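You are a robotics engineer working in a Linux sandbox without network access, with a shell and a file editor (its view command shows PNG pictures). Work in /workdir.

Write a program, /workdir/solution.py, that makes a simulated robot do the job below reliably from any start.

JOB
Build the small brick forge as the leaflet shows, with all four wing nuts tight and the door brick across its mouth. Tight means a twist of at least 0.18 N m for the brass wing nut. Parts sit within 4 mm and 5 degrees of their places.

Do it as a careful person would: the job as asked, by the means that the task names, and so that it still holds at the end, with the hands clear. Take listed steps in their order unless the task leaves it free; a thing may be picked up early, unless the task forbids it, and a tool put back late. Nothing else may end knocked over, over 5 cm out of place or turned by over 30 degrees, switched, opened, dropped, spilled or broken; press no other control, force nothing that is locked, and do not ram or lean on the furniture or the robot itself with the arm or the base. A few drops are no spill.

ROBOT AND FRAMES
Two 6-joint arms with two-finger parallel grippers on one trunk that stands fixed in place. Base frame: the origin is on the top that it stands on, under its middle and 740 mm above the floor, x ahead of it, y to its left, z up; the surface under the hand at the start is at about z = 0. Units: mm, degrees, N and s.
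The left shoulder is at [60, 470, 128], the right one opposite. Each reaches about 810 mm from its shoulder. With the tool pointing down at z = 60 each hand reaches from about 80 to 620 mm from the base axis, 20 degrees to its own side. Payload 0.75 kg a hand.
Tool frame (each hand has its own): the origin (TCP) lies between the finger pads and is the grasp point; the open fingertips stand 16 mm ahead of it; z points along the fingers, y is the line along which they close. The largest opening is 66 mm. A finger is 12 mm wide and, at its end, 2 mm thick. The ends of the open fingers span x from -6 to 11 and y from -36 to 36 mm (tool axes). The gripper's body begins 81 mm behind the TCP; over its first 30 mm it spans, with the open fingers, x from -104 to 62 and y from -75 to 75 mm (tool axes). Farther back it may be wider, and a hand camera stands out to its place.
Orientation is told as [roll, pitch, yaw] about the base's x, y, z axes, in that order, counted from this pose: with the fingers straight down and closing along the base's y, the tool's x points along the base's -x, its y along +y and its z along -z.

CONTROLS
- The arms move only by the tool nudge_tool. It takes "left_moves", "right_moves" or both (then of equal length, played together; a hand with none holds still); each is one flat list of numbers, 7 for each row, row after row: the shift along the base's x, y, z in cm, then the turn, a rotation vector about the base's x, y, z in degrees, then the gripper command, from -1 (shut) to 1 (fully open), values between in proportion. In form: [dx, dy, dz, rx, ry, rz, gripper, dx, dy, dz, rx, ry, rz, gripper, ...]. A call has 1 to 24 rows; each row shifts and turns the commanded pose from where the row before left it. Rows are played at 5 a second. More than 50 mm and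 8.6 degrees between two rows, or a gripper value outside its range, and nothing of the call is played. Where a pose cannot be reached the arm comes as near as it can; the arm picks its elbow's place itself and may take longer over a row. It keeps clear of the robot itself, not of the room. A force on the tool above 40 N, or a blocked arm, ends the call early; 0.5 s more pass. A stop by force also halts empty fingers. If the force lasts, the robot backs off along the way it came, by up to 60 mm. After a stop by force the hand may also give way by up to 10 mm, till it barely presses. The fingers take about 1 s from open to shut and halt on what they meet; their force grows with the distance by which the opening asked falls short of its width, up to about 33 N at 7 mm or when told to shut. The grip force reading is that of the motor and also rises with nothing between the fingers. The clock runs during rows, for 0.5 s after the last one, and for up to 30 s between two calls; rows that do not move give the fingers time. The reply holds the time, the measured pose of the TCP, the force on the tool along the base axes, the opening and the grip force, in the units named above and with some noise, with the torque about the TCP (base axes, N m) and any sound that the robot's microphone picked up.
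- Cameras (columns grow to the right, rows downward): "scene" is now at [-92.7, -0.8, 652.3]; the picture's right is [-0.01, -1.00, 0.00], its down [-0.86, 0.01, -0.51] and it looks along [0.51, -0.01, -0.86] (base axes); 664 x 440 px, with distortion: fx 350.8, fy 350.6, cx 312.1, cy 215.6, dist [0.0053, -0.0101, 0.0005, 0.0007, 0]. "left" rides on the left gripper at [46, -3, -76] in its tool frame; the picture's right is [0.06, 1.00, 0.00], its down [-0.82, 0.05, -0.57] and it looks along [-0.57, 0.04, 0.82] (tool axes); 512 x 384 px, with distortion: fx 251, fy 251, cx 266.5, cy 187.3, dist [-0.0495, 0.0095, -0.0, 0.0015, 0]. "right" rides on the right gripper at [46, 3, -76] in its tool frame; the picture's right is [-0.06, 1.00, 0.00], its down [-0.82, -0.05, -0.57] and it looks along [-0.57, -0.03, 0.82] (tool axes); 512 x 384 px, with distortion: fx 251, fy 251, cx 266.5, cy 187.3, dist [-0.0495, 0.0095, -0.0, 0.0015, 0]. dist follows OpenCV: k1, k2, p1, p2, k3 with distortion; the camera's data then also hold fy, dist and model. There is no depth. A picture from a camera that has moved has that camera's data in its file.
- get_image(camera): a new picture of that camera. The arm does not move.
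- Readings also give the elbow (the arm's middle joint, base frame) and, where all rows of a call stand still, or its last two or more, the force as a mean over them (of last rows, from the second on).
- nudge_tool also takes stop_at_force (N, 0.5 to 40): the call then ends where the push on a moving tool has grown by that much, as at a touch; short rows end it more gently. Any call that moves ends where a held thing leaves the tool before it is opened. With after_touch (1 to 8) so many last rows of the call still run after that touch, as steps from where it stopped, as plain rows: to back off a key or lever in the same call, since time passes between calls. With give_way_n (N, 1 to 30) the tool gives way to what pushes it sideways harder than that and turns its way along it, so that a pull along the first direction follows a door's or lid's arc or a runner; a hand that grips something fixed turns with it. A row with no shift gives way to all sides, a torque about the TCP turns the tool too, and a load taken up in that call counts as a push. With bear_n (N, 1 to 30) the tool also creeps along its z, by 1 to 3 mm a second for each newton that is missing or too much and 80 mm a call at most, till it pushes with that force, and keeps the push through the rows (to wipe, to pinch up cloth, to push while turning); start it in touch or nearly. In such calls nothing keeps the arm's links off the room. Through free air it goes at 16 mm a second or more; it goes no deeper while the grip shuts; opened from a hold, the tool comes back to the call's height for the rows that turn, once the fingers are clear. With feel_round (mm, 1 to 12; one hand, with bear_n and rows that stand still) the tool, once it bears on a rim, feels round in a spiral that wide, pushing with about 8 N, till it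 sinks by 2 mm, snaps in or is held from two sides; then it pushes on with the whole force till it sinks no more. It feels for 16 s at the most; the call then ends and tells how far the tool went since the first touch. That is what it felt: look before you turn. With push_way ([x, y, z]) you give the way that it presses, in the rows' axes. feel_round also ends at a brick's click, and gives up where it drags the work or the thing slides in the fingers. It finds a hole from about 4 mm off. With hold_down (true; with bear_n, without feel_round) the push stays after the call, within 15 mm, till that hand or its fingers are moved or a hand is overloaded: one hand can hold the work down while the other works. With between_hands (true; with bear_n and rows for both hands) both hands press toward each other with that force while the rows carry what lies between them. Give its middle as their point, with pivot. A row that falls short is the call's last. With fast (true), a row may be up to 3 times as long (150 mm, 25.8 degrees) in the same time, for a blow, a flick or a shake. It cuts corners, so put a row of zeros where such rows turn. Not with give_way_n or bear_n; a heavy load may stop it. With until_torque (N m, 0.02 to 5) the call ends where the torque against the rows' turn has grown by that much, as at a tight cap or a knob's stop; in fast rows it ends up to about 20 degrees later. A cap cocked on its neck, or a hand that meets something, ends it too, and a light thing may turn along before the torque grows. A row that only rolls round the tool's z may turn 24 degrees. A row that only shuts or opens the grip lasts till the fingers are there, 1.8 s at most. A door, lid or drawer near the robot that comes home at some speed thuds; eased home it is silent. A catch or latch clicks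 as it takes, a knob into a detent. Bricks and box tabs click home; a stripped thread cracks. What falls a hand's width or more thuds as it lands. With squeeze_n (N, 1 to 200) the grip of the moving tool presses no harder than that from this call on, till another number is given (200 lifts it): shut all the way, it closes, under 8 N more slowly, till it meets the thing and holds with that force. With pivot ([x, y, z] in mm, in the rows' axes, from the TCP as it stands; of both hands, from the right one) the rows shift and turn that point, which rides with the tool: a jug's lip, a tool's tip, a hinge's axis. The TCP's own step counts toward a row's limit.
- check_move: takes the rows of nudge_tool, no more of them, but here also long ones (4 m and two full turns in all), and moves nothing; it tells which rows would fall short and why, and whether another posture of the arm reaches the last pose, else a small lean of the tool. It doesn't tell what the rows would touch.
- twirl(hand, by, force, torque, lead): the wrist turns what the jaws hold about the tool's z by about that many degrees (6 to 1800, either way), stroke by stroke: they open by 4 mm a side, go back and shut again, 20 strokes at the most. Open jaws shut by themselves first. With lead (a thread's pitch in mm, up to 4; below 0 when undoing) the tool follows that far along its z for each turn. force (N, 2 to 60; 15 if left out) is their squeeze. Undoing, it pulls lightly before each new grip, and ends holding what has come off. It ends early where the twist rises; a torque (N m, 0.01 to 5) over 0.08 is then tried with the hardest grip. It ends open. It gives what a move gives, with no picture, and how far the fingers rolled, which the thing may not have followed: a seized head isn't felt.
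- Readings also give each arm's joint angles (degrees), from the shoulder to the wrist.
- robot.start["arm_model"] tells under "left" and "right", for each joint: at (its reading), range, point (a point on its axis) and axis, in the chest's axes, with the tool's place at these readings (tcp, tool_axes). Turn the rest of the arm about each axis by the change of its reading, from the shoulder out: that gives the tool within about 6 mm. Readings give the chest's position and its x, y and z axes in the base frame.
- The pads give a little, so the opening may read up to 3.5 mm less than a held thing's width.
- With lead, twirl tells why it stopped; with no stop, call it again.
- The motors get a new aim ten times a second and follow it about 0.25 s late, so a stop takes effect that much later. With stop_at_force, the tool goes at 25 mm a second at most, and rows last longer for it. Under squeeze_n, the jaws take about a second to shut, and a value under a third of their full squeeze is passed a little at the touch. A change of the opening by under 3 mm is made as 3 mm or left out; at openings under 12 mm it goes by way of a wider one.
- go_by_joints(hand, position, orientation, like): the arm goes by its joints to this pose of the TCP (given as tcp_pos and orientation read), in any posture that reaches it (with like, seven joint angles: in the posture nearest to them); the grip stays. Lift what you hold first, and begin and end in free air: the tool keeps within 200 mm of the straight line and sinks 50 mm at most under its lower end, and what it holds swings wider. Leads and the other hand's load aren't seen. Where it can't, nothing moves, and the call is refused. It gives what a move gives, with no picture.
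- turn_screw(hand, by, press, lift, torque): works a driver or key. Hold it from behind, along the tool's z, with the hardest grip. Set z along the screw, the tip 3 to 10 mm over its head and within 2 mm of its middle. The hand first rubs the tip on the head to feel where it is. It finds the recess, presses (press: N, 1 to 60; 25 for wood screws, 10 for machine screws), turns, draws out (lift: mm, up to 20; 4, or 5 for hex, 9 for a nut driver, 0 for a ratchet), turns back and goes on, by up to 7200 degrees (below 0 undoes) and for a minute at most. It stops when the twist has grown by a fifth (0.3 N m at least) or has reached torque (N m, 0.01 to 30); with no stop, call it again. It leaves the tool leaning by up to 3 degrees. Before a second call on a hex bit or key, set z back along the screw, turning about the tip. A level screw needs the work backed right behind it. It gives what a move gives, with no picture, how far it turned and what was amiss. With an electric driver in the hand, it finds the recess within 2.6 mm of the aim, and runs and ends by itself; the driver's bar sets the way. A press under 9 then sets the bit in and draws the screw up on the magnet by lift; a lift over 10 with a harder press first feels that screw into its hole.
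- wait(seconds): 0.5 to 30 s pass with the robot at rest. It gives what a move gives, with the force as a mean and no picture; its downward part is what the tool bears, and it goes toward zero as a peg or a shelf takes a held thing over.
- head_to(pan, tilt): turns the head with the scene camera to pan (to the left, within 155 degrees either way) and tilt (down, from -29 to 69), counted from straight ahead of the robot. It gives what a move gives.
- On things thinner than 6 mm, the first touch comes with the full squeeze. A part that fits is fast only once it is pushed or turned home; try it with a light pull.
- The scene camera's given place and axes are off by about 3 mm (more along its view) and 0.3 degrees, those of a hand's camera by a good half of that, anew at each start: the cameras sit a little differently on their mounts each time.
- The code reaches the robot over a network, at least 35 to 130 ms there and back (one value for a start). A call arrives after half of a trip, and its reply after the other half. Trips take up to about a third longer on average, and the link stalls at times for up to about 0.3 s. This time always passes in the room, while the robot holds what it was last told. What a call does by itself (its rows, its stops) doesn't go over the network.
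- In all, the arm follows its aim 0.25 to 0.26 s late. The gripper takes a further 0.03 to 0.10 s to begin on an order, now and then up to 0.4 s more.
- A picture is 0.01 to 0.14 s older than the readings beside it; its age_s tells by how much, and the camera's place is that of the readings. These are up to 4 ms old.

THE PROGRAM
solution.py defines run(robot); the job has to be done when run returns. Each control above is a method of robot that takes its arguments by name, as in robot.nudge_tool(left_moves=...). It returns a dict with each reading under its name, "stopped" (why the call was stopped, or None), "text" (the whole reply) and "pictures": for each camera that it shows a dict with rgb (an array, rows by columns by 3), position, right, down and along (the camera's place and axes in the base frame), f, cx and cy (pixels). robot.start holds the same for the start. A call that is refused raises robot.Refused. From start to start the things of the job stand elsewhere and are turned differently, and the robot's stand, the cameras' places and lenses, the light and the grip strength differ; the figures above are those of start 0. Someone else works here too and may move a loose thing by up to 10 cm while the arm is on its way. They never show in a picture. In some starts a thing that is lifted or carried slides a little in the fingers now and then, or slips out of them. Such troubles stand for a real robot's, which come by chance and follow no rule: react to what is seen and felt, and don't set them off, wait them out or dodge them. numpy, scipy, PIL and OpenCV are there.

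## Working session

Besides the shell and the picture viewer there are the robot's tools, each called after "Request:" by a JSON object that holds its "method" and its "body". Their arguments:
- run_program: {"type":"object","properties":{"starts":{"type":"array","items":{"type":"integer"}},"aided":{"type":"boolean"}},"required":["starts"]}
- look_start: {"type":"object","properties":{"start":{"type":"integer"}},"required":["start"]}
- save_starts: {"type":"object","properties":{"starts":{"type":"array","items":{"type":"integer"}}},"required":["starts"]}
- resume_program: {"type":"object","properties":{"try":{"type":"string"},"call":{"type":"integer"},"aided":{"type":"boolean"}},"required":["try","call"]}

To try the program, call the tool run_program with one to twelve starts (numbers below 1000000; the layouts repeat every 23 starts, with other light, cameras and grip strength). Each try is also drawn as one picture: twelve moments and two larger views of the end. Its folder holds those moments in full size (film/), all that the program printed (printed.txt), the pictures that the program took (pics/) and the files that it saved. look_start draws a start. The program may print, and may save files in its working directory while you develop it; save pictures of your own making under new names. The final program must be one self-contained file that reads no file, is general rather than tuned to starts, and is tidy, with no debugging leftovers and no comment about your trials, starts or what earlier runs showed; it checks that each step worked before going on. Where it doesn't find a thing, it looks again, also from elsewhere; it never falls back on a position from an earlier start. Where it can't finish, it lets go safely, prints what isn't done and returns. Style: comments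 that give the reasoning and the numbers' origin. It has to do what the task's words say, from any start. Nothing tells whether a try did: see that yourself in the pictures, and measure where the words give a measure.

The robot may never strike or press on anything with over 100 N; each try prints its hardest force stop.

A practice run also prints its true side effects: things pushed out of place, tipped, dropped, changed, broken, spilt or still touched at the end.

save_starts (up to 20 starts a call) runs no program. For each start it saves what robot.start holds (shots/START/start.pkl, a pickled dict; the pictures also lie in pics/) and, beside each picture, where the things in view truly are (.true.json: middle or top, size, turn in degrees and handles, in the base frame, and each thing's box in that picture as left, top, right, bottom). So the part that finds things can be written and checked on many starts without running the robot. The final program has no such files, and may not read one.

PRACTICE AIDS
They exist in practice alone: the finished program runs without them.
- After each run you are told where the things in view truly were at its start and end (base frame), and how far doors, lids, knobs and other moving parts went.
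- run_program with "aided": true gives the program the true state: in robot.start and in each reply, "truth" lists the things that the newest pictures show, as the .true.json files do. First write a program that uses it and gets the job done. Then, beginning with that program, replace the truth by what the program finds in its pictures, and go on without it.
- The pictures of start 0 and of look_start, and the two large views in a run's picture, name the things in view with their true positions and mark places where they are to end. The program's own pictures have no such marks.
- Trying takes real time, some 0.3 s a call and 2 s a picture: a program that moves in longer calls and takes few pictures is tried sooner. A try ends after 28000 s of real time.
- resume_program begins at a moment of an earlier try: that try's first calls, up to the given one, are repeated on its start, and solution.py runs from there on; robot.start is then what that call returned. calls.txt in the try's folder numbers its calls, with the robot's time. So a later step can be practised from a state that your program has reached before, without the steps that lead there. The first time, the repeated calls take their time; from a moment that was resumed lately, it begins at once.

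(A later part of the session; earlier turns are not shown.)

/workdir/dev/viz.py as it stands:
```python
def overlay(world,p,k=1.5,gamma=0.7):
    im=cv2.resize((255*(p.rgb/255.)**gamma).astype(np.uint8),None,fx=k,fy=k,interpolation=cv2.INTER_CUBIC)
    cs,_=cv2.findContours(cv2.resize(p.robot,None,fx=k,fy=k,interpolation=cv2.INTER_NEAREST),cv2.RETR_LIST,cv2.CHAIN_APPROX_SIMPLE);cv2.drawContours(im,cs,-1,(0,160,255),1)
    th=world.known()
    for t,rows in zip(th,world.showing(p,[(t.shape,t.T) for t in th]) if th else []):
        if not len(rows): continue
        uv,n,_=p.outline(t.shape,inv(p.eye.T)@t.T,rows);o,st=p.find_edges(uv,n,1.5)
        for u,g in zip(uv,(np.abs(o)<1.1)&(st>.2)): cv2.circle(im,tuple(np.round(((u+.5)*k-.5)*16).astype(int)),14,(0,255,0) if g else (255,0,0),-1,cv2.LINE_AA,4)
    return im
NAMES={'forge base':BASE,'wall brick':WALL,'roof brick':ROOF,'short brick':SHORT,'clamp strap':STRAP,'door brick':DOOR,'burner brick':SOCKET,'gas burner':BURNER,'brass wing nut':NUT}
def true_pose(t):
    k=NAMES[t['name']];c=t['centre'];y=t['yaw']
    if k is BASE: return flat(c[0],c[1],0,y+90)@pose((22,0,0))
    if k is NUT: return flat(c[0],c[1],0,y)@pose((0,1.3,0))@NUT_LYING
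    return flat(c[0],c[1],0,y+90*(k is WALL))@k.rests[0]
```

```bash
cd /workdir; cat src/75_hands.py; cat dev/t_plan.py; cat dev/mk.sh
```

```text
# ---------------------------------------------------------------------------
# Taking parts, putting them in place, and screwing the wing nuts on.
# ---------------------------------------------------------------------------

PITCH = 1.25  # of the rods' thread, in mm a turn
# N m at the wrist. The job asks for 0.18 at the nut, and the wrist's own friction takes up to 0.1.
TIGHT = 0.42
# The last joint's angle at the end of a stroke; the fork then stands this far ahead of the wings' line.
STROKE_END, FORK_LEAD = 90.0, 39.0


class Hands(Scout):
    def verify(self, arm, thing, planned):
        """Looks at a part that is about to be taken, which has to be near where the plan had it."""
        self.world.loosen(thing, spread(1, 1) * ON_TABLE ** 2)
        picture = self.look(arm)
        if thing.local is not None and picture.supports.get(thing, 0) < 0.5:
            self.world.lose(thing)
            if not self.world.detect(picture, [thing.kind], planned[:3, 3], 120 + thing.shape.radius, usual=False):
                self.vanished = True
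        if thing.local is not None:
            thing.local = thing.local @ min(thing.kind.same, key=lambda same: gap(planned, thing.T @ same)[1])
        if thing.local is None or max(gap(planned, thing.T)) > 14:
            raise Trouble(f"the {thing.kind.name} is not where it was")

    def pick(self, thing, stop):
        arm, grip, world = stop.arm, stop.grip, self.world
        self.make_way(arm)
        self.attempt, planned = (arm, stop.tool), thing.T
        # The burner topples at a touch, so the first look is from over its top. Small things get a closer one.
        first, *closer = {BURNER: (95, 45), NUT: (HOVER, 22), STRAP: (HOVER, 22), DOOR: (HOVER, 22)}.get(thing.kind, (HOVER,))
        hover = next(T for h in (first, first - 15, HOVER - 15) for T in [raised(stop.tool, h)]
                     if arm.reach(T) is not None or h == HOVER - 15)
        self.travel(arm, hover, stop.opening)
        self.verify(arm, thing, planned)
        for height in closer:
            arm.follow(arm.line(raised(thing.T @ grip.tool, height)), 14)
            self.verify(arm, thing, planned)
        if not self.plan.take_hold(arm, thing.kind, thing.T, grip, self.plan.obstacles(thing)):
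            raise Trouble(f"no room for this grip on the {thing.kind.name}")
        tool = thing.T @ grip.tool
        fine = thing.kind in (NUT, STRAP)
        clear = 10 if fine else 30
        arm.follow(arm.line(raised(tool, clear)), 14)
        arm.settle(raised(tool, clear), (1.5, 1.5, 4, 1.5, 1.5, 1.5), tries=3)
        # Fingertips that go right down to the table would be held by it, so they are lined up just before.
        rest = 4.5 * (move(tool, TIPS)[2] < 6)
        ready = arm.short_of(tool, rest)
        arm.follow(arm.line(raised(ready, 2 - rest / 4)), 10, free=False)
        if arm.miss(ready)[2] < -10:
            raise Trouble(f"the fingers met something over the {thing.kind.name}")
        off = arm.settle(ready, (0.9, 0.9, 0.9 + rest / 6, 1, 1, 1) if fine else (1.5, 1.5, 1.5, 1, 1, 1), 12 * Z, tries=5)
        if rest and off < 3:
            arm.dip(0.5 - arm.miss(tool)[2], 6)
        if off > 3 or arm.miss(tool)[2] < -5:
            raise Trouble(f"the fingers do not get down round the {thing.kind.name}")
        held = inv(arm.T) @ thing.T
        # The grip is full at 7 mm short. Stopping there lets a nut that turns drop rather than wedge on a finger.
        arm.set_opening(grip.width - 8.5 if is_lying(thing.kind, thing.T) and thing.kind is NUT else 0)
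        if not -4.5 < arm.width - grip.width < 2.5:
            width = arm.width
            world.loosen(thing, spread(8, 10) * ON_TABLE ** 2)
            arm.set_opening(stop.opening)
            raise Trouble(f"the fingers closed to {width:.1f} mm on the {thing.kind.name}")
        # The pads centre the part and square it up; along them it stays where it was.
        shift = twist_between(inv(grip.tool), held) * [1, 0, 1, 0, 1, 0]
        world.set(thing, arm.T @ twisted(inv(grip.tool), shift), IN_HAND, arm)
        arm.load, arm.grip = thing, grip
        self.lift_clear(arm, 30)
        self.check_load(arm)

    def shove(self, thing, push):
        """Pushes a part along the table. Where it ends is left to a new look."""
        arm, planned = push.arm, thing.T
        self.make_way(arm)
        self.attempt = arm, push.tool
        self.travel(arm, raised(push.tool, 40), 0)
        self.verify(arm, thing, planned)
        tool = pose((thing.T[:3, 3] - planned[:3, 3]) * [1, 1, 0]) @ push.tool
        arm.follow(arm.line(raised(tool, 5)), 10, free=False)
        arm.settle(raised(tool, 3), (2, 2, 1, 2, 2, 2), TIPS, tries=4)
        arm.dip(-arm.miss(tool, TIPS)[2], 6)
        self.world.set_down(thing, push.outcome, 20, 20)
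        thing.sketchy = True
        arm.follow(arm.line(pose(push.stroke) @ tool), 6, free=False)
        arm.follow(arm.line(pose(-8 * unit(push.stroke) + 8 * Z) @ arm.T), 10, free=False)
        self.rise(arm, 40)

    def check_load(self, arm):
        """Looks at what a hand holds, and returns the picture."""
        if arm.is_empty():
            raise Trouble(f"the {arm.load.kind.name} has left the fingers")
        picture = self.look(arm)
        if picture.supports.get(arm.load, 0) < (0.2 if self.blends_in(arm.load) else 0.4):
            raise Trouble(f"the {arm.load.kind.name} does not show in the fingers")
        return picture

    def check_forge(self, picture):
        """The forge has to show where it is thought to be."""
        supports = [picture.supports[thing] for thing in self.world.forge() if thing in picture.supports]
        if supports and max(supports) < 0.5:
            self.world.base.doubts += 1
            raise Trouble("the forge is not where it was")

    def place(self, goal, stop):
        """Brings the part in a hand to a goal and lets go."""
        arm, world, plan = stop.arm, self.world, self.plan
        thing, kind = arm.load, arm.load.kind
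        frame = Node(local=np.eye(4)) if not goal.final else world.known(SOCKET)[0] if kind is BURNER else world.base
        local = inv(frame.T) @ goal.T

        def tool(height):
            return raised(frame.T @ local, height) @ inv(thing.local)

        self.make_way(arm)
        self.attempt = arm, stop.tool
        self.travel(arm, plan.entry(kind, goal, tool(0)))
        if goal.final:
            self.check_forge(self.check_load(arm))
            stop = plan.set_in(arm, kind, goal._replace(T=frame.T @ local), plan.as_held(arm).grip, plan.obstacles(thing), 0.5)
            if stop is None:
                raise Trouble(f"the {kind.name} sits badly in the fingers")
            if kind is NUT:
                self.start_thread(arm, tool, goal.gate)
                return
            self.thread_in(arm, tool, goal.gate)
        arm.follow(arm.line(tool(stop.drop + 2)), 9, free=not goal.final)
        if kind in (SHORT, SOCKET, DOOR) and goal.final:  # no rod guides these
            self.look(arm)
            arm.settle(tool(stop.drop + 2), (0.9, 0.9, 2, 1.5, 1.5, 1), tries=3)
        arm.dip(-arm.miss(tool(stop.drop - 1))[2])
        if arm.miss(tool(stop.drop))[2] < -6:
            raise Trouble(f"the {kind.name} does not go down")
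        arm.set_opening(stop.opening)
        arm.load = None
        world.set_down(thing, frame.T @ local, 2, 2)
        if tilt_of(goal.T) > 10:  # it has dropped onto its foot, or lies on its side; a finger may be under it
            if kind is not NUT:
                arm.follow(arm.line(arm.T @ pose(-30 * Z)), 10)
            thing.sketchy = True
        self.rise(arm, 45)

    def thread_in(self, arm, tool, gate):
        """Lines a part up just over its rods or its gap, and lowers it the first few mm."""
        def ready():
            return arm.short_of(tool(gate), 4)
        thing = arm.load
        snug = {SHORT: 0.8, SOCKET: 0.6, DOOR: 1.0}.get(thing.kind, 0.45)
        slack = (snug, snug, 1.5, 0.7, 0.7, snug * (8 if thing.kind is BURNER else 0.8))
        for _ in range(8):
            arm.follow(arm.line(ready()), 10)
            self.check_load(arm)
            foot = move(thing.local, Z * thing.shape.low[2])
            arm.settle(ready(), slack, foot)
            arm.dip(11 - arm.miss(ready(), foot)[2], 6)
            if arm.miss(tool(gate), foot)[2] > 2.5:
                return
            self.check_load(arm)
            arm.dip(-5, 6)
        raise Trouble(f"the {thing.kind.name} does not go in")

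    def start_thread(self, arm, tool, gate):
        """Sets a nut on its rod and turns it, lightly pressed, till it holds against a pull. Then lets go."""
        def turned(angle, height):
            return about(tool(0) @ nut.local, -angle) @ tool(height)

        def reached(angle):
            return arm.reach(turned(angle, gate + 4)) is not None
        nut = arm.load
        # Each new try begins where the last one ended, as far round as the arm can follow.
        ahead, back = (list(itertools.takewhile(reached, way * np.arange(0, 181, 15))) for way in (1, -1))
        first = min(0, max(ahead, default=0) - FIRST_TURN)
        starts = [a for a in dict.fromkeys(ahead + back) if (a - first) % FIRST_TURN == 0 and a + FIRST_TURN in ahead + back]
        for angle in itertools.islice(itertools.cycle(starts), 6):
            arm.follow(arm.arc(tool(0) @ nut.local, arm.short_of(turned(angle, gate), 3)), 12)
            self.check_load(arm)
            if is_askew(arm):
                raise Trouble("the wing nut has turned askew in the fingers")
            foot, ready = nut.local[:3, 3], arm.short_of(turned(angle, gate), 3)
            arm.settle(ready, (0.5, 0.5, 1.5, 1, 1, 4), foot)
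            arm.dip(7 - arm.miss(ready, foot)[2], 6)
            arm.follow([arm.angles_for(turned(angle + a, gate - 3.5)) for a in np.linspace(0, FIRST_TURN, 7)[1:]], 20, free=False)
            low = move(arm.T, foot)[2]
            arm.dip(-7, 6)
            if move(arm.T, foot)[2] - low < 2.5 and arm.width > 25:
                on_rod = raised(tool(0) @ nut.local, gate - 1)
                self.world.set(nut, flat(*on_rod[:3, 3], yaw_of(arm.T @ nut.local)), spread(0.5, (1, 1, 5)), self.world.base)
                arm.load, arm.opening = None, PAST_WINGS
                arm.play([aim_for(arm.q)], rests=2)
                self.rise(arm, 25)
                return
        raise Trouble("the wing nut's thread does not take")

    def screw_down(self, nut):
        """Turns a nut that has taken the thread till it is seated and tight."""
        arm, R = self.plan.fork(nut)
        self.make_way(arm)
        self.attempt = arm, pose((*nut.T[:2, 3], ROD_TOP))
        tight = stiff = False
        for _ in range(14):
            over = raised(astride(nut.T[:3, 3], R), 28)
            if norm(arm.miss(over)[:3]) > 25:
                self.travel(arm, arm.tool_at(self.fork_angles(arm, nut, over)), PAST_WINGS)
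            else:
                arm.opening = PAST_WINGS
                arm.follow([np.r_[arm.angles_for(over)[:5], arm.q[5]]], 14)
            left = self.height_of(arm, nut)
            if tight and left < 3:
                return
            if left > 1.2 and not stiff:
                tight, stiff = False, self.run_down(arm, nut, R, min(7, round((left - 0.7) / (PITCH / 2))))
            else:
                tight, stiff = self.tighten(arm, nut, R), False
        raise Trouble("the wing nut does not get tight")

    def height_of(self, arm, nut):
        """Looks at a nut on its rod, and returns how far it still is over the strap."""
        world, was = self.world, nut.T
        for mm, degrees in ((1, 10), (3, 50), (3, 50)):
            world.set(nut, was, spread((0.4, 0.4, mm), (0.5, 0.5, degrees)), world.base)
            picture = self.look(arm)
            self.check_forge(picture)
            if picture.supports.get(nut, 0) > 0.55:
                return nut.local[2, 3] - STRAP_TOP
        world.lose(nut)
        raise Trouble("the wing nut is not on its rod")

    def fork_angles(self, arm, nut, T):
        """The angles for a pose of the tool, rolled back as far as it can with the wings along the pads."""
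        q = np.r_[arm.angles_for(T)[:5], 0]
        q[5] = (yaw_of(inv(arm.tool_at(q)) @ nut.T) + 160) % 180 - 160
        return q

    def run_down(self, arm, nut, R, strokes):
        """Spins a nut down by half turns: the fingers, a little apart, push its wings round like a fork.
        Returns whether it has become stiff."""
        trim = np.zeros(3)
        for _ in range(strokes):
            goal = astride(nut.T[:3, 3], R)
            low, high = (self.fork_angles(arm, nut, pose(trim + Z * h) @ goal) for h in (0, 10))
            high[5] = low[5]
            arm.set_aim(aim_for(high))
            arm.opening = FORK
            arm.play([aim_for(low)], rests=2)
            astray = abs(arm.width - FORK) > 3
            stiff = not astray and arm.roll(STROKE_END, pace=36, until_torque=0.15)
            miss = arm.miss(goal, TIPS)[:3]
            pushed = max(0, arm.q[5] - FORK_LEAD - low[5])
            nut.local = raised(nut.local, -PITCH * pushed / 360) @ turn(Z, -pushed)
            arm.opening = PAST_WINGS
            arm.play([aim_for(np.r_[high[:5], arm.q[5] - 5])], rests=2)
            if stiff or astray or norm(miss) > 6:
                return bool(stiff)
            trim = np.clip(trim + 0.35 * miss, -3, 3)
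        return False

    def tighten(self, arm, nut, R):
        """One slow stroke with the fingers shut on the boss. Returns whether the nut has taken the full twist."""
        goal = astride(nut.T[:3, 3], R)
        low, high = (self.fork_angles(arm, nut, raised(goal, h)) for h in (0, 10))
        high[5] = low[5]
        arm.set_aim(aim_for(high))
        arm.opening = 24
        arm.follow([low], 10, free=False)
        arm.settle(arm.tool_at(low), (1.2, 1.2, 1.2, 2, 2, 8), TIPS, tries=3)
        arm.opening = 8
        arm.play([aim_for(arm.q)], rests=3)

        def gripping():  # the boss is 11 to 14 mm thick, and the wings wedge the fingers apart as they bear
            return 9 < arm.width < 23 and norm(arm.miss(goal, TIPS)[:2]) < 4.5
        tight = False
        if gripping() and arm.roll(min(low[5] + 200, STROKE_END + 30), pace=20, until_torque=0.2):
            for _ in range(10):
                if not gripping():
                    break
                if arm.twist > TIGHT:
                    arm.call("wait", seconds=0.5)
                    tight = arm.twist > 0.8 * TIGHT
                    if tight:
                        break
                arm.roll(arm.aim[5] + 4)
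        pushed = max(0, arm.q[5] - 10 - low[5])
        nut.local = raised(nut.local, -PITCH * pushed / 360) @ turn(Z, -pushed)
        arm.opening = 30
        arm.play([aim_for(arm.q)], rests=2)
        return tight
"""Dry run of the Job's planning on true layouts: picks and places happen at once."""
from base import *
exec(open('viz.py').read())
import time,os
class R:
    Refused=KeyError
    def __init__(s,st): s.start=st
    def get_image(s,camera): return {'pictures':s.start['pictures']}
def lean(T): return round(180-tilt_of(T))
class Dry(Job):
    def glance(s): pass
    def recover(s): raise SystemExit
    def screw_down(s,nut): s.plan.fork(nut)
    def shove(s,th,p):
        s.txt+=f' SHOVE({p.arm.side[0]}{lean(p.tool)} {th.T[:2,3].round()}/{yaw_of(th.T):.0f}->{p.outcome[:2,3].round()}/{yaw_of(p.outcome):.0f}) ';s.world.set(th,p.outcome,spread(1,1))
    def carry(s,th,way):
        cost,pick,g,pl=way;k=th.kind
        s.txt+=(f' [{k.name[:5]}]' if k is not s.kind else '')+f'{pick.arm.side[0].upper()}{lean(pick.tool)}'+(f'd{pl.drop}' if pl.drop else '')+(f'({cost:.0f})' if cost>3 else '')+('SKEW' if k is NUT and pick.grip.cost>=4 and is_lying(k,th.T) else '')
        s.world.set(th,g.T if g.final or k is not NUT else flat(*g.T[:2,3],0,yaw_of(g.T))@(NUT_LYING if is_lying(NUT,g.T) else NUT_STANDING),spread(1,1));return g.final
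for n in map(int,sys.argv[1:]):
    job=Dry(R(start(n)));w=job.world;P=job.plan;t0=time.time();rng=np.random.default_rng(n+int(os.environ.get('S',0)))
    for t in truth(n):
        k=NAMES[t['name']];th=[x for x in w.things if x.kind is k and x.local is None]
        if th: w.set(th[0],true_pose(t),spread(1,1))
        if k is STRAP: w.rack.append(th[0].T)
    p=w.take('scene');w.detect(p,[LEAFLET,HOLDER],least=.45);w.spot_nuts(p)
    for t in w.known(NUT):
        if t.sketchy: w.set(t,flat(*t.T[:2,3],0,rng.uniform(0,360))@NUT_LYING,spread(1,1))
    for t in w.things:
        if t.local is None and t.kind not in (LEAFLET,HOLDER):
            ob=P.obstacles();w.set(t,next(s for s in (s@t.kind.rests[0] for s in P.spots()) if s[1,3]<-200 and min(clearance(t.shape,s,*o,40) for o in ob)>35),spread(1,1))
    for a in w.arms:
        s=1 if a.side=='left' else -1;a.q=a.reach(grip_at((230,s*540,260),180+25*s,0,0))
    out=[]
    for i,(kind,place) in enumerate(STEPS):
        job.txt=kind.name[:5]+':';job.kind=kind
        try: job.step(i)
        except (SystemExit,Trouble):
            th=job.loose(kind)[0];job.txt+=f'FAIL(picks {len(P.holds(th,P.obstacles(th),30))} at {th.T[:3,3].round()} {round(yaw_of(th.T))})';w.set(th,w.base.T@place,spread(1,1));th.built_in=True
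        if not os.environ.get('F') or any(x in job.txt for x in ('FAIL','[')) or job.txt.count('L')+job.txt.count('R')>3: out.append(job.txt)
    print(n,round(time.time()-t0),' '.join(out),flush=True)
#!/bin/bash
# mk.sh [LAST] [experiment]  -> development build;  mk.sh final -> clean build
cd /workdir
python3 - "$@" <<'P'
import glob,sys
src='\n\n'.join(open(f).read().rstrip('\n')+'\n' for f in sorted(glob.glob('src/*.py')))
if sys.argv[1:2]!=['final']:
    src+=f"\nLAST={sys.argv[1] if len(sys.argv)>1 else 99}\nEXPERIMENT={('/workdir/dev/'+sys.argv[2] if len(sys.argv)>2 else None)!r}\n"+open('dev/harness.py').read()
open('solution.py','w').write(src);compile(src,'s','exec')
P
```

```bash
cd /workdir; cat src/50_world.py; cat dev/harness.py
```

```text
# ---------------------------------------------------------------------------
# What is where. One Kalman filter holds the poses of all things together with the errors of the
# cameras and arms, so every picture of a known thing also calibrates the arm that took it.
# ---------------------------------------------------------------------------

# The head's post, which leans back, and the feet of the two arms.
FIXTURES = Shape([cone(6, 0, (0, 20), (55, 55), 20), shifted(cone(5, 0, (10, 560), (30, 30)), turn(Y, -13), 20)]
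                 + [s for y in (470, -470) for s in (cone(60, y, (0, 20), (112, 112), 20), cone(60, y, (20, 150), (80, 75), 20),
                                                     box((-160, 0), (y - 60, y + 60), (0, 90), 20))])
ARM_DRIFT, HEAD_DRIFT = spread(0.5, 0.1), spread(0.5, 0.05)
ON_TABLE = np.array([1, 1, 0.03, 0.03, 0.03, 1])  # a thing that lies on something is unsure only along it


def on_table(P):
    return (P[..., 0] > -60) & (P[..., 0] < 730) & (np.abs(P[..., 1]) < 690)


class Node:
    """A thing or a camera. Its pose is kept in the frame of what carries it: the table, the base or an arm."""

    def __init__(self, kind=None, local=None, parent=None):
        self.kind, self.local, self.parent = kind, local, parent
        self.shape = kind and kind.shape
        self.at = None
        self.unsure = False  # has to be searched for before its edges can be followed
        self.doubts = 0  # pictures in a row that should have shown it and did not
        self.sketchy = False  # only its place is known, not how it lies
        self.built_in = False
        self.failures = 0  # tries to put it in its place that came to nothing
        self.merit = 0.0  # how well it fitted when it was found
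        self.last_seen = None

    @property
    def T(self):
        return self.local if self.parent is None else self.parent.T @ self.local

    def slopes(self, size):
        """How the pose, as a twist about the origin, changes with the world's state."""
        J = np.zeros((6, size)) if self.parent is None else self.parent.slopes(size)
        J[:, self.at] = lever(self.T[:3, 3], np.eye(3) if self.parent is None else self.parent.T[:3, :3])
        return J

    def correct(self, step):
        if self.local is not None:
            self.local = twisted(self.local, step)


class World:
    def __init__(self, robot):
        self.robot = robot
        self.random = np.random.default_rng(0)
        self.arms = [Arm(robot, side) for side in ("left", "right")]
        self.head = Node(local=np.eye(4))
        self.eyes = {"scene": Node(local=np.eye(4), parent=self.head)}
        self.eyes.update({arm.side: Node(parent=arm) for arm in self.arms})
        self.last_view = {}
        self.things = [Node(kind) for kind in KINDS for _ in range(kind.count)]
        self.base = self.things[0]
        self.rack = []  # where straps were seen on their rack, which stays behind
        self.nodes = [*self.arms, self.head, *self.eyes.values(), *self.things]
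        self.size = 0
        for node in self.nodes:
            node.at = slice(self.size, self.size + getattr(node, "ERRORS", 6))
            self.size = node.at.stop
        self.P = np.zeros((self.size, self.size))
        self.reset(self.eyes["scene"], spread((3, 3, 4), 0.3))
        for arm in self.arms:
            joints = np.diag(np.square([1.5, 0.8, 0.8, 3.0, 1.5, 2.5]))
            self.reset(arm, block_diag(joints, spread(3, (0.35, 0.35, 0)), ARM_DRIFT))
            picture = Picture(robot.start["pictures"][arm.side])
            told = inv(arm.told) @ picture.told
            mount, fit = find_mount(picture, told, arm.width, self.random)
            self.eyes[arm.side].local = mount if fit > 0.5 else told
            self.reset(self.eyes[arm.side], spread(0.4 if fit > 0.5 else 2, 0.18))

    def reset(self, node, covariance):
        self.P[node.at], self.P[:, node.at] = 0, 0
        self.P[node.at, node.at] = covariance

    def set(self, thing, T, covariance, parent=None):
        """Starts a thing afresh at a pose, which is unsure by a covariance in its parent's axes."""
        thing.parent, thing.local = parent, T if parent is None else inv(parent.T) @ T
        thing.unsure, thing.sketchy, thing.doubts = True, False, 0
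        self.reset(thing, covariance)

    def set_down(self, thing, T, mm, degrees, parent=None):
        self.set(thing, T, spread(mm, degrees) * ON_TABLE ** 2, parent)

    def loosen(self, thing, covariance):
        """Allows for a thing having moved a little."""
        self.P[thing.at, thing.at] += covariance
        thing.unsure = True

    def lose(self, thing):
        if thing.local is not None:
            thing.last_seen = thing.T if thing.parent is None else None
        thing.local, thing.parent, thing.built_in = None, None, False

    def known(self, kind=None):
        return [t for t in self.things if t.local is not None and kind in (None, t.kind)]

    def correct(self, step):
        for node in self.nodes:
            node.correct(step[node.at])

    def take(self, camera):
        """A new picture, with the robot masked out and the colours sorted."""
        picture = Picture(self.robot.get_image(camera=camera)["pictures"][camera])
        picture.eye = eye = self.eyes[camera]
        far, angle = gap(self.last_view.get(camera, np.eye(4)), picture.told)
        self.last_view[camera] = picture.told
        if camera == "scene":
            self.recall(picture)
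        else:
            # What the arm's model leaves unexplained holds for about a hand's length of travel.
            arm, kept = eye.parent, math.exp(-(far + 3 * angle) / 200)
            arm.drift = arm.drift * kept
            at = slice(arm.at.stop - 6, arm.at.stop)
            self.P[at] *= kept
            self.P[:, at] *= kept
            self.P[at, at] += (1 - kept ** 2) * ARM_DRIFT
        into = inv(eye.T)
        for arm in self.arms:
            if arm is eye.parent:
                for cloud in finger_outlines(arm.width):
                    picture.paint(picture.robot, move(inv(eye.local), cloud), 4)
                if arm.load and arm.load.kind is NUT:  # its wing tips show in front of the fingers
                    picture.paint(picture.robot, move(into @ arm.load.T, NUT.shape.corners), 7, 0)
                continue
            hull = 44 * unit(np.array(list(itertools.product((1, 0, -1), repeat=3))))
            bodies = [ball + hull for ball in arm.balls(arm.q)] + [move(arm.T, s.corners) for s in gripper(OPEN).solids]
            for corners in bodies:
                if move(into, corners)[:, 2].min() > 20:
                    picture.paint(picture.robot, move(into, corners), 3)
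        grid = np.mgrid[4:picture.width:12, 4:picture.height:12].reshape(2, -1).T.astype(float)
        table = self.on_plane(picture, grid, 0)
        bare = on_table(table) & picture.clear(grid)
        picture.sort_colours(grid[bare & (picture.pick(self.covered(picture), grid) == 0)])
        return picture

    def recall(self, picture):
        """Puts the head where it was for one of its pictures."""
        self.head.local = picture.told
        self.reset(self.head, HEAD_DRIFT)

    def on_plane(self, picture, pixels, z):
        T = picture.eye.T
        rays = picture.rays(pixels) @ T[:3, :3].T
        return T[:3, 3] + rays * ((z - T[2, 3]) / np.minimum(rays[:, 2], -1e-3))[:, None]

    def covered(self, picture):
        """A mask of the pixels that known things account for."""
        mask, into = np.zeros_like(picture.robot), inv(picture.eye.T)
        for shape, T in [(FIXTURES, np.eye(4))] + [(t.shape, t.T) for t in self.known()]:
            for solid in shape.solids:
                Q = move(into @ T, solid.corners)
                if Q[:, 2].min() > 5:
                    picture.paint(mask, Q, 1)
        return mask

    def showing(self, picture, placed):
        """For each (shape, pose), the edge points that the picture should show, thinned to about 3 px apart."""
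        camera, found = picture.eye.T, []
        for shape, T in placed:
            rows = np.flatnonzero(shape.facing(move(inv(T), camera[:3, 3])))
            Q = move(inv(camera) @ T, shape.points[rows])
            pixels = picture.project(Q)
            good = picture.clear(pixels) & (Q[:, 2] > 20)
            _, firsts = np.unique(pixels[good] // 3 @ [1, 1000], return_index=True)
            found.append(rows[good][np.sort(firsts)])
        points = np.vstack([move(T, shape.points[rows]) for (shape, T), rows in zip(placed, found)])
        hidden = np.zeros(len(points), bool)
        sight = unit(points - camera[:3, 3])
        for shape, T in [(FIXTURES, np.eye(4))] + [(t.shape, t.T) for t in self.known()] + placed[:len(placed) == 1]:
            middle = move(T, shape.middle) - camera[:3, 3]
            near = np.flatnonzero((middle @ middle - (sight @ middle) ** 2 < shape.radius ** 2) & ~hidden)
            eye, local = move(inv(T), camera[:3, 3]), move(inv(T), points[near])
            for solid in shape.solids if len(near) else ():
                hidden[near] |= solid.hides(eye, local, 0.7)
        return [rows[~h] for rows, h in zip(found, np.split(hidden, np.cumsum([len(rows) for rows in found])))]

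    def support(self, picture, shape, T, rows):
        """The share of these edge points at which the picture has an edge, within a pixel or the 0.55 mm
        to which the shapes are known."""
        pixels, normals, Q = picture.outline(shape, inv(picture.eye.T) @ T, rows)
        near = np.clip(0.55 * picture.f[0] / Q[:, 2], 1.1, 2.5)
        offsets, strengths = picture.find_edges(pixels, normals, near.max() + 0.4)
        return float(((np.abs(offsets) < near) & (strengths > 0.2)).mean())

    def score(self, picture, kind, poses, rows, blur):
        """How well a kind of thing fits the picture at each of many poses: by its edges, and a little by its colour."""
        poses = inv(picture.eye.T) @ poses
        pixels, normals, _ = picture.outline(kind.shape, poses, rows)
        eyes = -np.einsum("nji,nj->ni", poses[:, :3, :3], poses[:, :3, 3])
        shown = kind.shape.facing(eyes, rows) & picture.clear(pixels)
        edges = (picture.edge_support(pixels, normals, blur) * shown).sum(1) / (shown.sum(1) + 0.1 * len(rows))
        return edges + 0.4 * self.tint(picture, kind, poses)

    def tint(self, picture, kind, poses, alone=False):
        """The share of a thing's core that has its colour, for poses in the camera's frame.
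        For a thing that lies alone, that colour counts against it where it runs on past the ends."""
        def share(colour, points):
            pixels = picture.project(move_many(poses, points))
            clear = picture.clear(pixels)
            return (picture.pick(picture.colours[colour], pixels) * clear).sum(-1) / (clear.sum(-1) + 0.5)
        best = np.max([share(*mark) for mark in [(kind.colour, kind.core), *kind.marks]], 0)
        return best - (0.8 * share(kind.colour, kind.beyond) if alone else 0)

    def search(self, picture, placed, centre, covariance, pixels, count):
        """The twist about a centre, drawn from a covariance, that best lays some (kind, pose, rows) on the
        picture. Rounds of guesses close in on it while the edges are sharpened from a blur of so many pixels."""
        root = np.linalg.cholesky(covariance + 1e-12 * np.eye(6))
        total = sum(len(rows) for _, _, rows in placed)
        placed = [(kind, T, rows[::math.ceil(total / (70 + 20 * len(placed)))]) for kind, T, rows in placed]
        guesses = np.vstack([np.zeros(6), self.random.normal(size=(count, 6))])
        for blur in [b for b in (10, 6, 6, 3, 3) if b <= max(3, 0.7 * pixels)] + [1.5, 1.5]:
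            moves = twisted_many(pose(centre), guesses @ root.T) @ pose(-centre)
            scores = sum(len(rows) * self.score(picture, kind, moves @ T, rows, blur) for kind, T, rows in placed)
            scores = scores / sum(len(rows) for _, _, rows in placed) - 0.003 * (guesses ** 2).sum(1)
            best = guesses[np.argsort(-scores)[:max(8, count // 60)]]
            jitter = self.random.multivariate_normal(np.zeros(6), 0.4 * np.cov(best.T) + 1e-4 * np.eye(6), max(60, count // 4))
            guesses = np.vstack([best, best[self.random.integers(0, len(best), len(jitter))] + jitter])
        return root @ best[0]

    def fit(self, picture, things):
        """Corrects the state from the edges of these things. Returns the support of each that was in view."""
        eye = picture.eye
        rows = dict(zip(things, self.showing(picture, [(t.shape, t.T) for t in things]))) if things else {}
        things = sorted((t for t in things if len(rows[t]) >= 12), key=lambda t: -len(rows[t]))
        if not things:
            return {}
        total = np.zeros(self.size)
        # How unsure the best seen thing is against the camera tells whether a search has to come first.
        lead = things[0]
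        centre = move(lead.T, lead.shape.points[rows[lead]].mean(0))
        J = lever(-centre) @ (lead.slopes(self.size) - eye.slopes(self.size))
        S = J @ self.P @ J.T + spread(0.01, 0.001)
        unsure = math.sqrt(np.trace(S[:3, :3]) + np.trace(S[3:, 3:]) * lead.shape.radius ** 2 / 3)
        pixels = unsure * picture.f[0] / norm(centre - eye.T[:3, 3])
        if pixels > 2.5:
            placed = [(t.kind, t.T, rows[t]) for t in things[:8]]
            total = self.P @ J.T @ np.linalg.solve(S, self.search(picture, placed, centre, S, pixels, 2500 if pixels > 8 else 600))
            self.correct(total)
        supports = {}
        for reach in (4, 3, 2, None, 2, 1.5):
            if reach in (4, None):
                rows = dict(zip(things, self.showing(picture, [(t.shape, t.T) for t in things])))
                things = [t for t in things if len(rows[t]) >= 12]
            if reach is None:  # things that do not fit are not where they were thought to be
                supports = {t: self.support(picture, t.shape, t.T, rows[t]) for t in things}
                things = [t for t in things if supports[t] > 0.45]
            if not things:
                self.correct(-total)
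                return supports
            if reach:
                H, g = self.weigh_edges(picture, things, rows, reach)
                gain = np.eye(self.size) + self.P @ H
                step = np.linalg.solve(gain, self.P @ g - total)
                self.correct(step)
                total = total + step
        self.P = np.linalg.solve(gain, self.P)
        self.P = (self.P + self.P.T) / 2
        for thing in things:
            thing.unsure = False
        return supports

    def weigh_edges(self, picture, things, rows, reach):
        """The normal equations that the edges found within reach pixels give for the state."""
        camera, of_eye = picture.eye.T, picture.eye.slopes(self.size)
        H, g = np.zeros((self.size, self.size)), np.zeros(self.size)
        for thing in things:
            pixels, normals, Q = picture.outline(thing.shape, inv(camera) @ thing.T, rows[thing])
< truncated lines 273-333 >
...twisted_many(pose(middle), twists) @ pose(-middle) @ rest
        into = inv(picture.eye.T)
        poses = poses[np.argsort(-self.tint(picture, kind, into @ poses, True))[:2500]]
        rows = np.sort(self.random.permutation(len(kind.shape.points))[:450 if kind is BURNER else 110])  # few of a round body's show
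        size = kind.shape.radius * picture.f[0] / np.median(norm(spots - picture.eye.T[:3, 3], axis=1))
        poses = poses[np.argsort(-self.score(picture, kind, poses, rows, 6 if size > 60 else 3))]
        found = []
        while len(poses) and len(found) < 2 * kind.count + 3:
            T, centre = poses[0], move(poses[0], kind.shape.middle)
            apart = np.abs(move(poses[0], kind.shape.corners[:6]) - move_many(poses, kind.shape.corners[:6])).max((1, 2))
            poses = poses[(apart > 0.5 * kind.shape.radius) & ((kind is BASE) | (kind is NUT) | (norm(poses[:, :3, 3] - T[:3, 3], axis=1) > 20))]
            wide = spread(2 + 0.06 * kind.shape.radius, 12 if kind is NUT else 5) * np.array([1, 1, 0, 0, 0, 1])
            facing = np.flatnonzero(kind.shape.facing(move(inv(T), picture.eye.T[:3, 3])))
            twist = self.search(picture, [(kind, T, facing)], centre, wide, 0.12 * size, 240)
            T = twisted(pose(centre), twist) @ pose(-centre) @ T
            found.append((self.merit(picture, kind, T, free), kind, T))
        return found

    def merit(self, picture, kind, T, free):
        """About 0.9 for a thing that is there and in full view, and under 0.5 for a chance fit."""
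        rows = self.showing(picture, [(kind.shape, T)])[0]
        seen = inv(picture.eye.T) @ T
        bare = picture.pick(free, picture.project(move(seen, kind.core))).mean()
        if len(rows) < 12 or bare < 0.45 or not on_table(T[:3, 3]):
            return 0.0
        pixels, normals, _ = picture.outline(kind.shape, seen, rows)
        edges = (self.support(picture, kind.shape, T, rows) + (picture.edge_support(pixels, normals, 1.5) > 0.25).mean()) / 2
        return edges + 0.4 * (self.tint(picture, kind, seen, True) - 1) + 0.3 * (bare - 1)

    def detect(self, picture, kinds, near=(300, 0), radius=800, usual=True, least=0.6):
        """Looks for the missing things of these kinds within a radius of a place, and returns those found."""
        free = (self.covered(picture) | picture.robot) == 0
        options = [option for kind in kinds if len(self.known(kind)) < kind.count
                   for rest in kind.rests[:1 if usual else None] for mark in [(kind.colour, kind.core), *kind.marks]
                   for option in self.candidates(picture, kind, rest, *mark, free, np.array(near), radius)]
        found = []
        for merit, kind, T in sorted(options, key=lambda option: -option[0]):
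            missing = [t for t in self.things if t.kind is kind and t.local is None]
            taken = any(t.shape.distance(move(inv(t.T) @ T, kind.core)).min() < -0.5 for t in self.known())
            if merit > least and missing and not taken:
                missing[0].merit = merit
                self.set_down(missing[0], T, 3, 4)
                found.append(missing[0])
                if kind is STRAP and T[2, 3] > 10:
                    self.rack = self.rack[-1:] + [T]
        for thing in found:
            if thing.kind not in (LEAFLET, HOLDER):
                self.fit(picture, [thing])
        return found

    def spot_nuts(self, picture):
        """From afar a wing nut is just a speck of brass; how it lies is left to a closer look."""
        brass = (picture.colours["brass"] > 0.7) & ((self.covered(picture) | picture.robot) == 0)
        _, labels = cv2.connectedComponents(cv2.dilate(brass.astype(np.uint8), np.ones((3, 3))))
        specks = [np.argwhere((labels == i) & brass)[:, ::-1] for i in range(1, labels.max() + 1)]
        for pixels in sorted(specks, key=lambda s: -len(s)):
            spot = self.on_plane(picture, pixels.mean(0, keepdims=True), 6)[0]
            area = len(pixels) * (norm(spot - picture.eye.T[:3, 3]) / picture.f[0]) ** 2  # 150 to 400 mm2 for a whole nut
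            missing = [t for t in self.things if t.kind is NUT and t.local is None]
            if (missing and 50 < area < 1200 and on_table(spot)
                    and all(norm(t.T[:2, 3] - spot[:2]) > 25 for t in self.known(NUT))):
                self.set_down(missing[0], flat(*spot[:2], 0, 0), 5, 5)
                missing[0].sketchy = True

# ======================= development harness =======================
import pickle, os, time, traceback, glob
CAP = int(open('/workdir/dev/CAP').read())
np.set_printoptions(precision=2, suppress=True, linewidth=200)
exec(open('/workdir/dev/viz.py').read())
class Dev:
    own = 0; calls = 0; t = 0; depth = 0; job = None; frozen = None
def say(*a):
    with open('notes.txt', 'a') as f: print(f'[{Dev.calls} {Dev.t:.0f}s]' + '  ' * Dev.depth, *a, file=f)
class Spy:
    def __init__(s, robot): s.robot = robot; s.start = robot.start; s.Refused = robot.Refused
    def __getattr__(s, name):
        def f(**k):
            Dev.own += 1
            if Dev.own > CAP: raise SystemExit
            r = getattr(s.robot, name)(**k); Dev.calls += 1; Dev.t = r.get('time_s', Dev.t); Dev.last = r
            extra = [l for l in r['text'].split('\n') if not l.startswith(('left_', 'right_', 'chest', 'head pan', 'time_s', 'taken')) and 'allow a turn' not in l and l.strip()]
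            if extra or r['stopped']: say('  !!', name, r['stopped'], str(extra)[:400])
            if name == 'get_image':
                with open('pics.pkl', 'ab') as g: pickle.dump((Dev.calls, k['camera'], {a: b for a, b in r['pictures'][k['camera']].items() if a != 'rgb'}, r.get('truth'), snapshot(Dev.job) if os.path.exists('/workdir/dev/SNAP') else None), g)
            return r
        return f
def brief(a):
    if isinstance(a, Arm): return a.side
    if isinstance(a, Node): return f'{a.kind.name}@{a.T[:3,3].round(1)}/{yaw_of(a.T):.0f}' if a.local is not None else a.kind.name
    if isinstance(a, Kind): return a.name
    if isinstance(a, Stop): return f'Stop({a.arm.side} {brief(a.tool)} o{a.opening:.0f} d{a.drop})'
    if isinstance(a, Goal): return f'Goal({brief(a.T)} {a.final})'
    if isinstance(a, np.ndarray) and a.shape == (4, 4): return f'<{a[:3,3].round(1)} y{yaw_of(a):.0f} t{tilt_of(a):.0f}>'
    if isinstance(a, Picture) or callable(a): return '.'
    if isinstance(a, (list, tuple)): return '[' + ','.join(brief(x) for x in a[:6]) + ']'
    return str(a)[:70]
def trace(cls, name):
    f = getattr(cls, name)
    def g(self, *a, **k):
        say(name, *[brief(x) for x in a]); Dev.depth += 1
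        try: return f(self, *a, **k)
        except Trouble as e:
            if not hasattr(e, 'told'): e.told = 1; say('TROUBLE', e)
            raise
        finally: Dev.depth -= 1
    setattr(cls, name, g)
for c in Job.__mro__[:-1]:
  for n, f in list(vars(c).items()):
    if callable(f) and n not in ('__init__', 'look', 'missing', 'make_way', 'park', 'check_load', 'rise', 'build', 'travel', 'loose', 'seen', 'review', 'check_forge', 'fork_angles', 'view_by_either', 'advance', 'glance', 'lift_clear'): trace(c, n)
for n in ('advance', 'check_load', 'check_forge', 'travel'):
    def quiet(f):
        def g(self, *a, **k):
            try: return f(self, *a, **k)
            except Trouble as e:
                if not hasattr(e, 'told'): e.told = 1; say('TROUBLE', e)
                raise
        return g
    setattr(Job, n, quiet(getattr(Job, n)))
def wrap(cls, name):
    def deco(h):
        f = getattr(cls, name); setattr(cls, name, lambda self, *a, **k: h(f, self, *a, **k))
    return deco
def shot(w, p, tag=''):
    os.makedirs('ov', exist_ok=True); cv2.imwrite(f'ov/{Dev.calls:04d}{tag}.jpg', overlay(w, p)[:, :, ::-1], [1, 88])
@wrap(World, 'look')
def _(f, w, cam):
    before = {t: t.local.copy() for t in w.known()}; arm = w.eyes[cam].parent; t0 = time.process_time()
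    T0 = arm.T; p = f(w, cam)
    txt = ' '.join(f'{t.kind.name[:6]}{"*" if t.parent in w.arms else ""}:{s:.2f}' + (f'({gap(before[t], t.local)[0]:.1f},{gap(before[t], t.local)[1]:.1f})' if max(gap(before[t], t.local)) > 0.5 else '') for t, s in p.supports.items())
    say('look', cam, f'corr {twist_between(T0, arm.T)[:3].round(1)} {gap(T0, arm.T)[1]:.1f}' if cam != 'scene' else '', txt, f'cpu {time.process_time() - t0:.1f}')
    shot(w, p); return p
@wrap(World, 'detect')
def _(f, w, p, kinds, *a, **k):
    t0 = time.process_time(); r = f(w, p, kinds, *a, **k)
    if r: say('found', [(brief(t), round(float(t.merit), 2)) for t in r], f'cpu {time.process_time() - t0:.1f}'); shot(w, p, 'd')
    return r
@wrap(Arm, 'settle')
def _(f, arm, goal, slack, point=(0, 0, 0), **k):
    c = Dev.calls; m0 = arm.miss(goal, point); r = f(arm, goal, slack, point, **k)
    say('settle', (m0 / [1, 1, 1, DEG, DEG, DEG]).round(1), '->', (arm.miss(goal, point) / [1, 1, 1, DEG, DEG, DEG]).round(2), Dev.calls - c, 'calls'); return r
@wrap(Arm, 'follow')
def _(f, arm, path, pace=40, free=True):
    q0 = arm.q.copy(); f(arm, path, pace, free)
    with open('moves.pkl', 'ab') as g: pickle.dump(dict(call=Dev.calls, side=arm.side, q0=q0, path=path, aim=arm.aim, q=arm.q, free=free, pace=pace, load=arm.load and arm.load.kind.name, com=arm.load and arm.load.local[:3, 3], F=arm.reply[arm.side + '_contact_force']), g)
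    if pace != 40: say('follow', len(path), pace, '' if free else 'contact', 'lag', twist_between(arm.T, arm.tool_at(path[-1]))[:3].round(1), 'at', arm.T[:3, 3].round(1), 'q3', round(arm.q[2]), 'F', arm.reply[arm.side + '_contact_force'], 'w', arm.width)
@wrap(Arm, 'set_opening')
def _(f, arm, *a, **k):
    f(arm, *a, **k); say('opening', a, arm.width, arm.reply[arm.side + '_grasp_force'])
@wrap(Arm, 'roll')
def _(f, arm, *a, **k):
    q0 = arm.q[5]; b = inv(Dev.job.world.base.T); t0 = move(b @ arm.T, TIPS); w0 = arm.width; r = f(arm, *a, **k)
    say('roll', round(q0), '->', round(arm.q[5], 1), 'STOP' if r else '', 'tips', t0.round(1), move(b @ arm.T, TIPS).round(1), 'lean', round(180 - tilt_of(arm.T), 1), 'q3', round(arm.q[2]), 'tw', round(arm.twist, 2), 'w', w0, arm.width); return r
@wrap(Hands, 'height_of')
def _(f, job, arm, nut):
    r = f(job, arm, nut); say('height', round(r, 2), brief(nut), [(t['centre'], t['yaw']) for t in Dev.last.get('truth', []) if 'nut' in t['name'] and t['centre'][2] > 100 or 'base' in t['name']]); return r
@wrap(Planner, 'route')
def _(f, pl, *a):
    t0 = time.process_time(); r = f(pl, *a); say('route', brief(r), f'cpu {time.process_time() - t0:.1f}'); return r
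@wrap(Job, 'step')
def _(f, job, number):
    checkpoint(job, number)
    if number >= LAST: raise SystemExit
    return f(job, number)
def snapshot(job):
    w = job.world; ix = lambda n: None if n is None else w.nodes.index(n)
    nodes = [{k: (('#', ix(v)) if isinstance(v, (Node, Arm)) else list(v) if k == 'grip' and v else v) for k, v in vars(n).items() if k not in ('robot', 'kind', 'shape', 'reply')} for n in w.nodes]
    return pickle.dumps(dict(nodes=nodes, P=w.P, rack=w.rack, last_view=w.last_view, parts={k: ix(v) for k, v in job.parts.items()}, finished=job.done, calls=Dev.calls))
def restore(job, blob):
    d = pickle.loads(blob); w = job.world
    for n, s in zip(w.nodes, d['nodes']):
        for k, v in s.items(): setattr(n, k, w.nodes[v[1]] if isinstance(v, tuple) and len(v) == 2 and v[0] == '#' else Grip(*v) if k == 'grip' and v else v)
    w.P, w.rack, w.last_view = d['P'], d['rack'], d['last_view']
    job.parts = {k: w.nodes[v] for k, v in d.get('parts', d.get('done')).items()}; job.done = d.get('finished', set(job.parts)); Dev.calls = d['calls']
def checkpoint(job, number):
    r = job.robot.wait(seconds=0.5)
    os.makedirs('/workdir/tmp/ck', exist_ok=True)
    key = '_'.join(str(v) for v in [r['time_s']] + [round(x) for x in r['left_tcp_pos'] + r['right_tcp_pos']])
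    pickle.dump((number, snapshot(job), r['time_s'], r['left_tcp_pos'] + r['right_tcp_pos']), open(f'/workdir/tmp/ck/{os.path.basename(os.getcwd())}_{Dev.calls}.pkl', 'wb'))
    say('CHECKPOINT step', number, 'call', Dev.calls)
def resume(robot):
    s = robot.start; best = None
    for f in glob.glob('/workdir/tmp/ck/*.pkl'):
        number, blob, t, pos = pickle.load(open(f, 'rb'))
        d = abs(t - s['time_s']) + np.abs(np.array(pos) - (s['left_tcp_pos'] + s['right_tcp_pos'])).max()
        if best is None or d < best[0]: best = d, number, blob, f
    first = pickle.load(open('/workdir/shots/0/start.pkl', 'rb')); robot.start = dict(s, pictures=first['pictures'])
    job = Job(robot); restore(job, best[2]); say('resumed', best[0], best[3])
    for a in job.world.arms:
        a.read(s)
        if hasattr(a, 'bias'): a.forget_aim(); del a.bias
    return job, best[1]
real_run = globals().get('run')
def run(robot):
    robot = Spy(robot); t0 = time.process_time()
    try:
        if robot.start['time_s'] > 1:
            job, number = resume(robot); Dev.job = job
            if EXPERIMENT: exec(open(EXPERIMENT).read(), globals()); experiment(job)
            else:
                for n in range(number, len(STEPS)): job.step(n)
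                if hasattr(job, 'finish'): job.finish()
        elif EXPERIMENT:
            Dev.job = job = Job(robot); exec(open(EXPERIMENT).read(), globals()); experiment(job)
        elif real_run:
            init = Job.__init__
            def hook(s, *a): init(s, *a); Dev.job = s
            Job.__init__ = hook; real_run(robot)
        else:
            Dev.job = job = Job(robot); job.build()
    except SystemExit: pass
    except BaseException:
        say(traceback.format_exc()); print(traceback.format_exc()[-700:])
    w = Dev.job.world
    say('END', [(brief(t), t.built_in) for t in w.known()]); print('calls', Dev.calls, 'time', Dev.t, 'cpu', round(time.process_time() - t0), 'done', len(Dev.job.done), 'troubles', open('notes.txt').read().count('TROUBLE'))
# fault injection: dev/FAULTS holds a dict {start number: {step: 'drop' | 'base'}}
Dev.step = None
Dev.faults = eval(open('/workdir/dev/FAULTS').read()).get(int(os.getcwd().split('start')[-1]), {})
@wrap(Job, 'step')
def _(f, job, number):
    Dev.step = number; return f(job, number)
@wrap(Job, 'travel')
def _(f, job, arm, T, *a):
    fault = Dev.faults.get(Dev.step)
    if arm.load and fault == 'drop':
        del Dev.faults[Dev.step]; rng = np.random.default_rng(Dev.calls)
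        path = job.plan.path(arm, arm.reach(T), arm.width); far = norm(arm.tool_at(path[0])[:3, 3] - arm.T[:3, 3])
        arm.follow([arm.q + (path[0] - arm.q) * min(1, rng.uniform(0, 70) / max(far, 1))], 30)
        was = arm.opening; say('INJECT drop', brief(arm.load)); arm.set_opening(arm.width + 10); arm.set_opening(was)
        raise Trouble('injected drop')
    if arm.load and fault == 'base':
        del Dev.faults[Dev.step]; b = job.world.base; say('INJECT base')
        M = pose((45, -40, 0)) @ about(b.T, 9); b.local = M @ b.local; T = M @ T
    return f(job, arm, T, *a)
```

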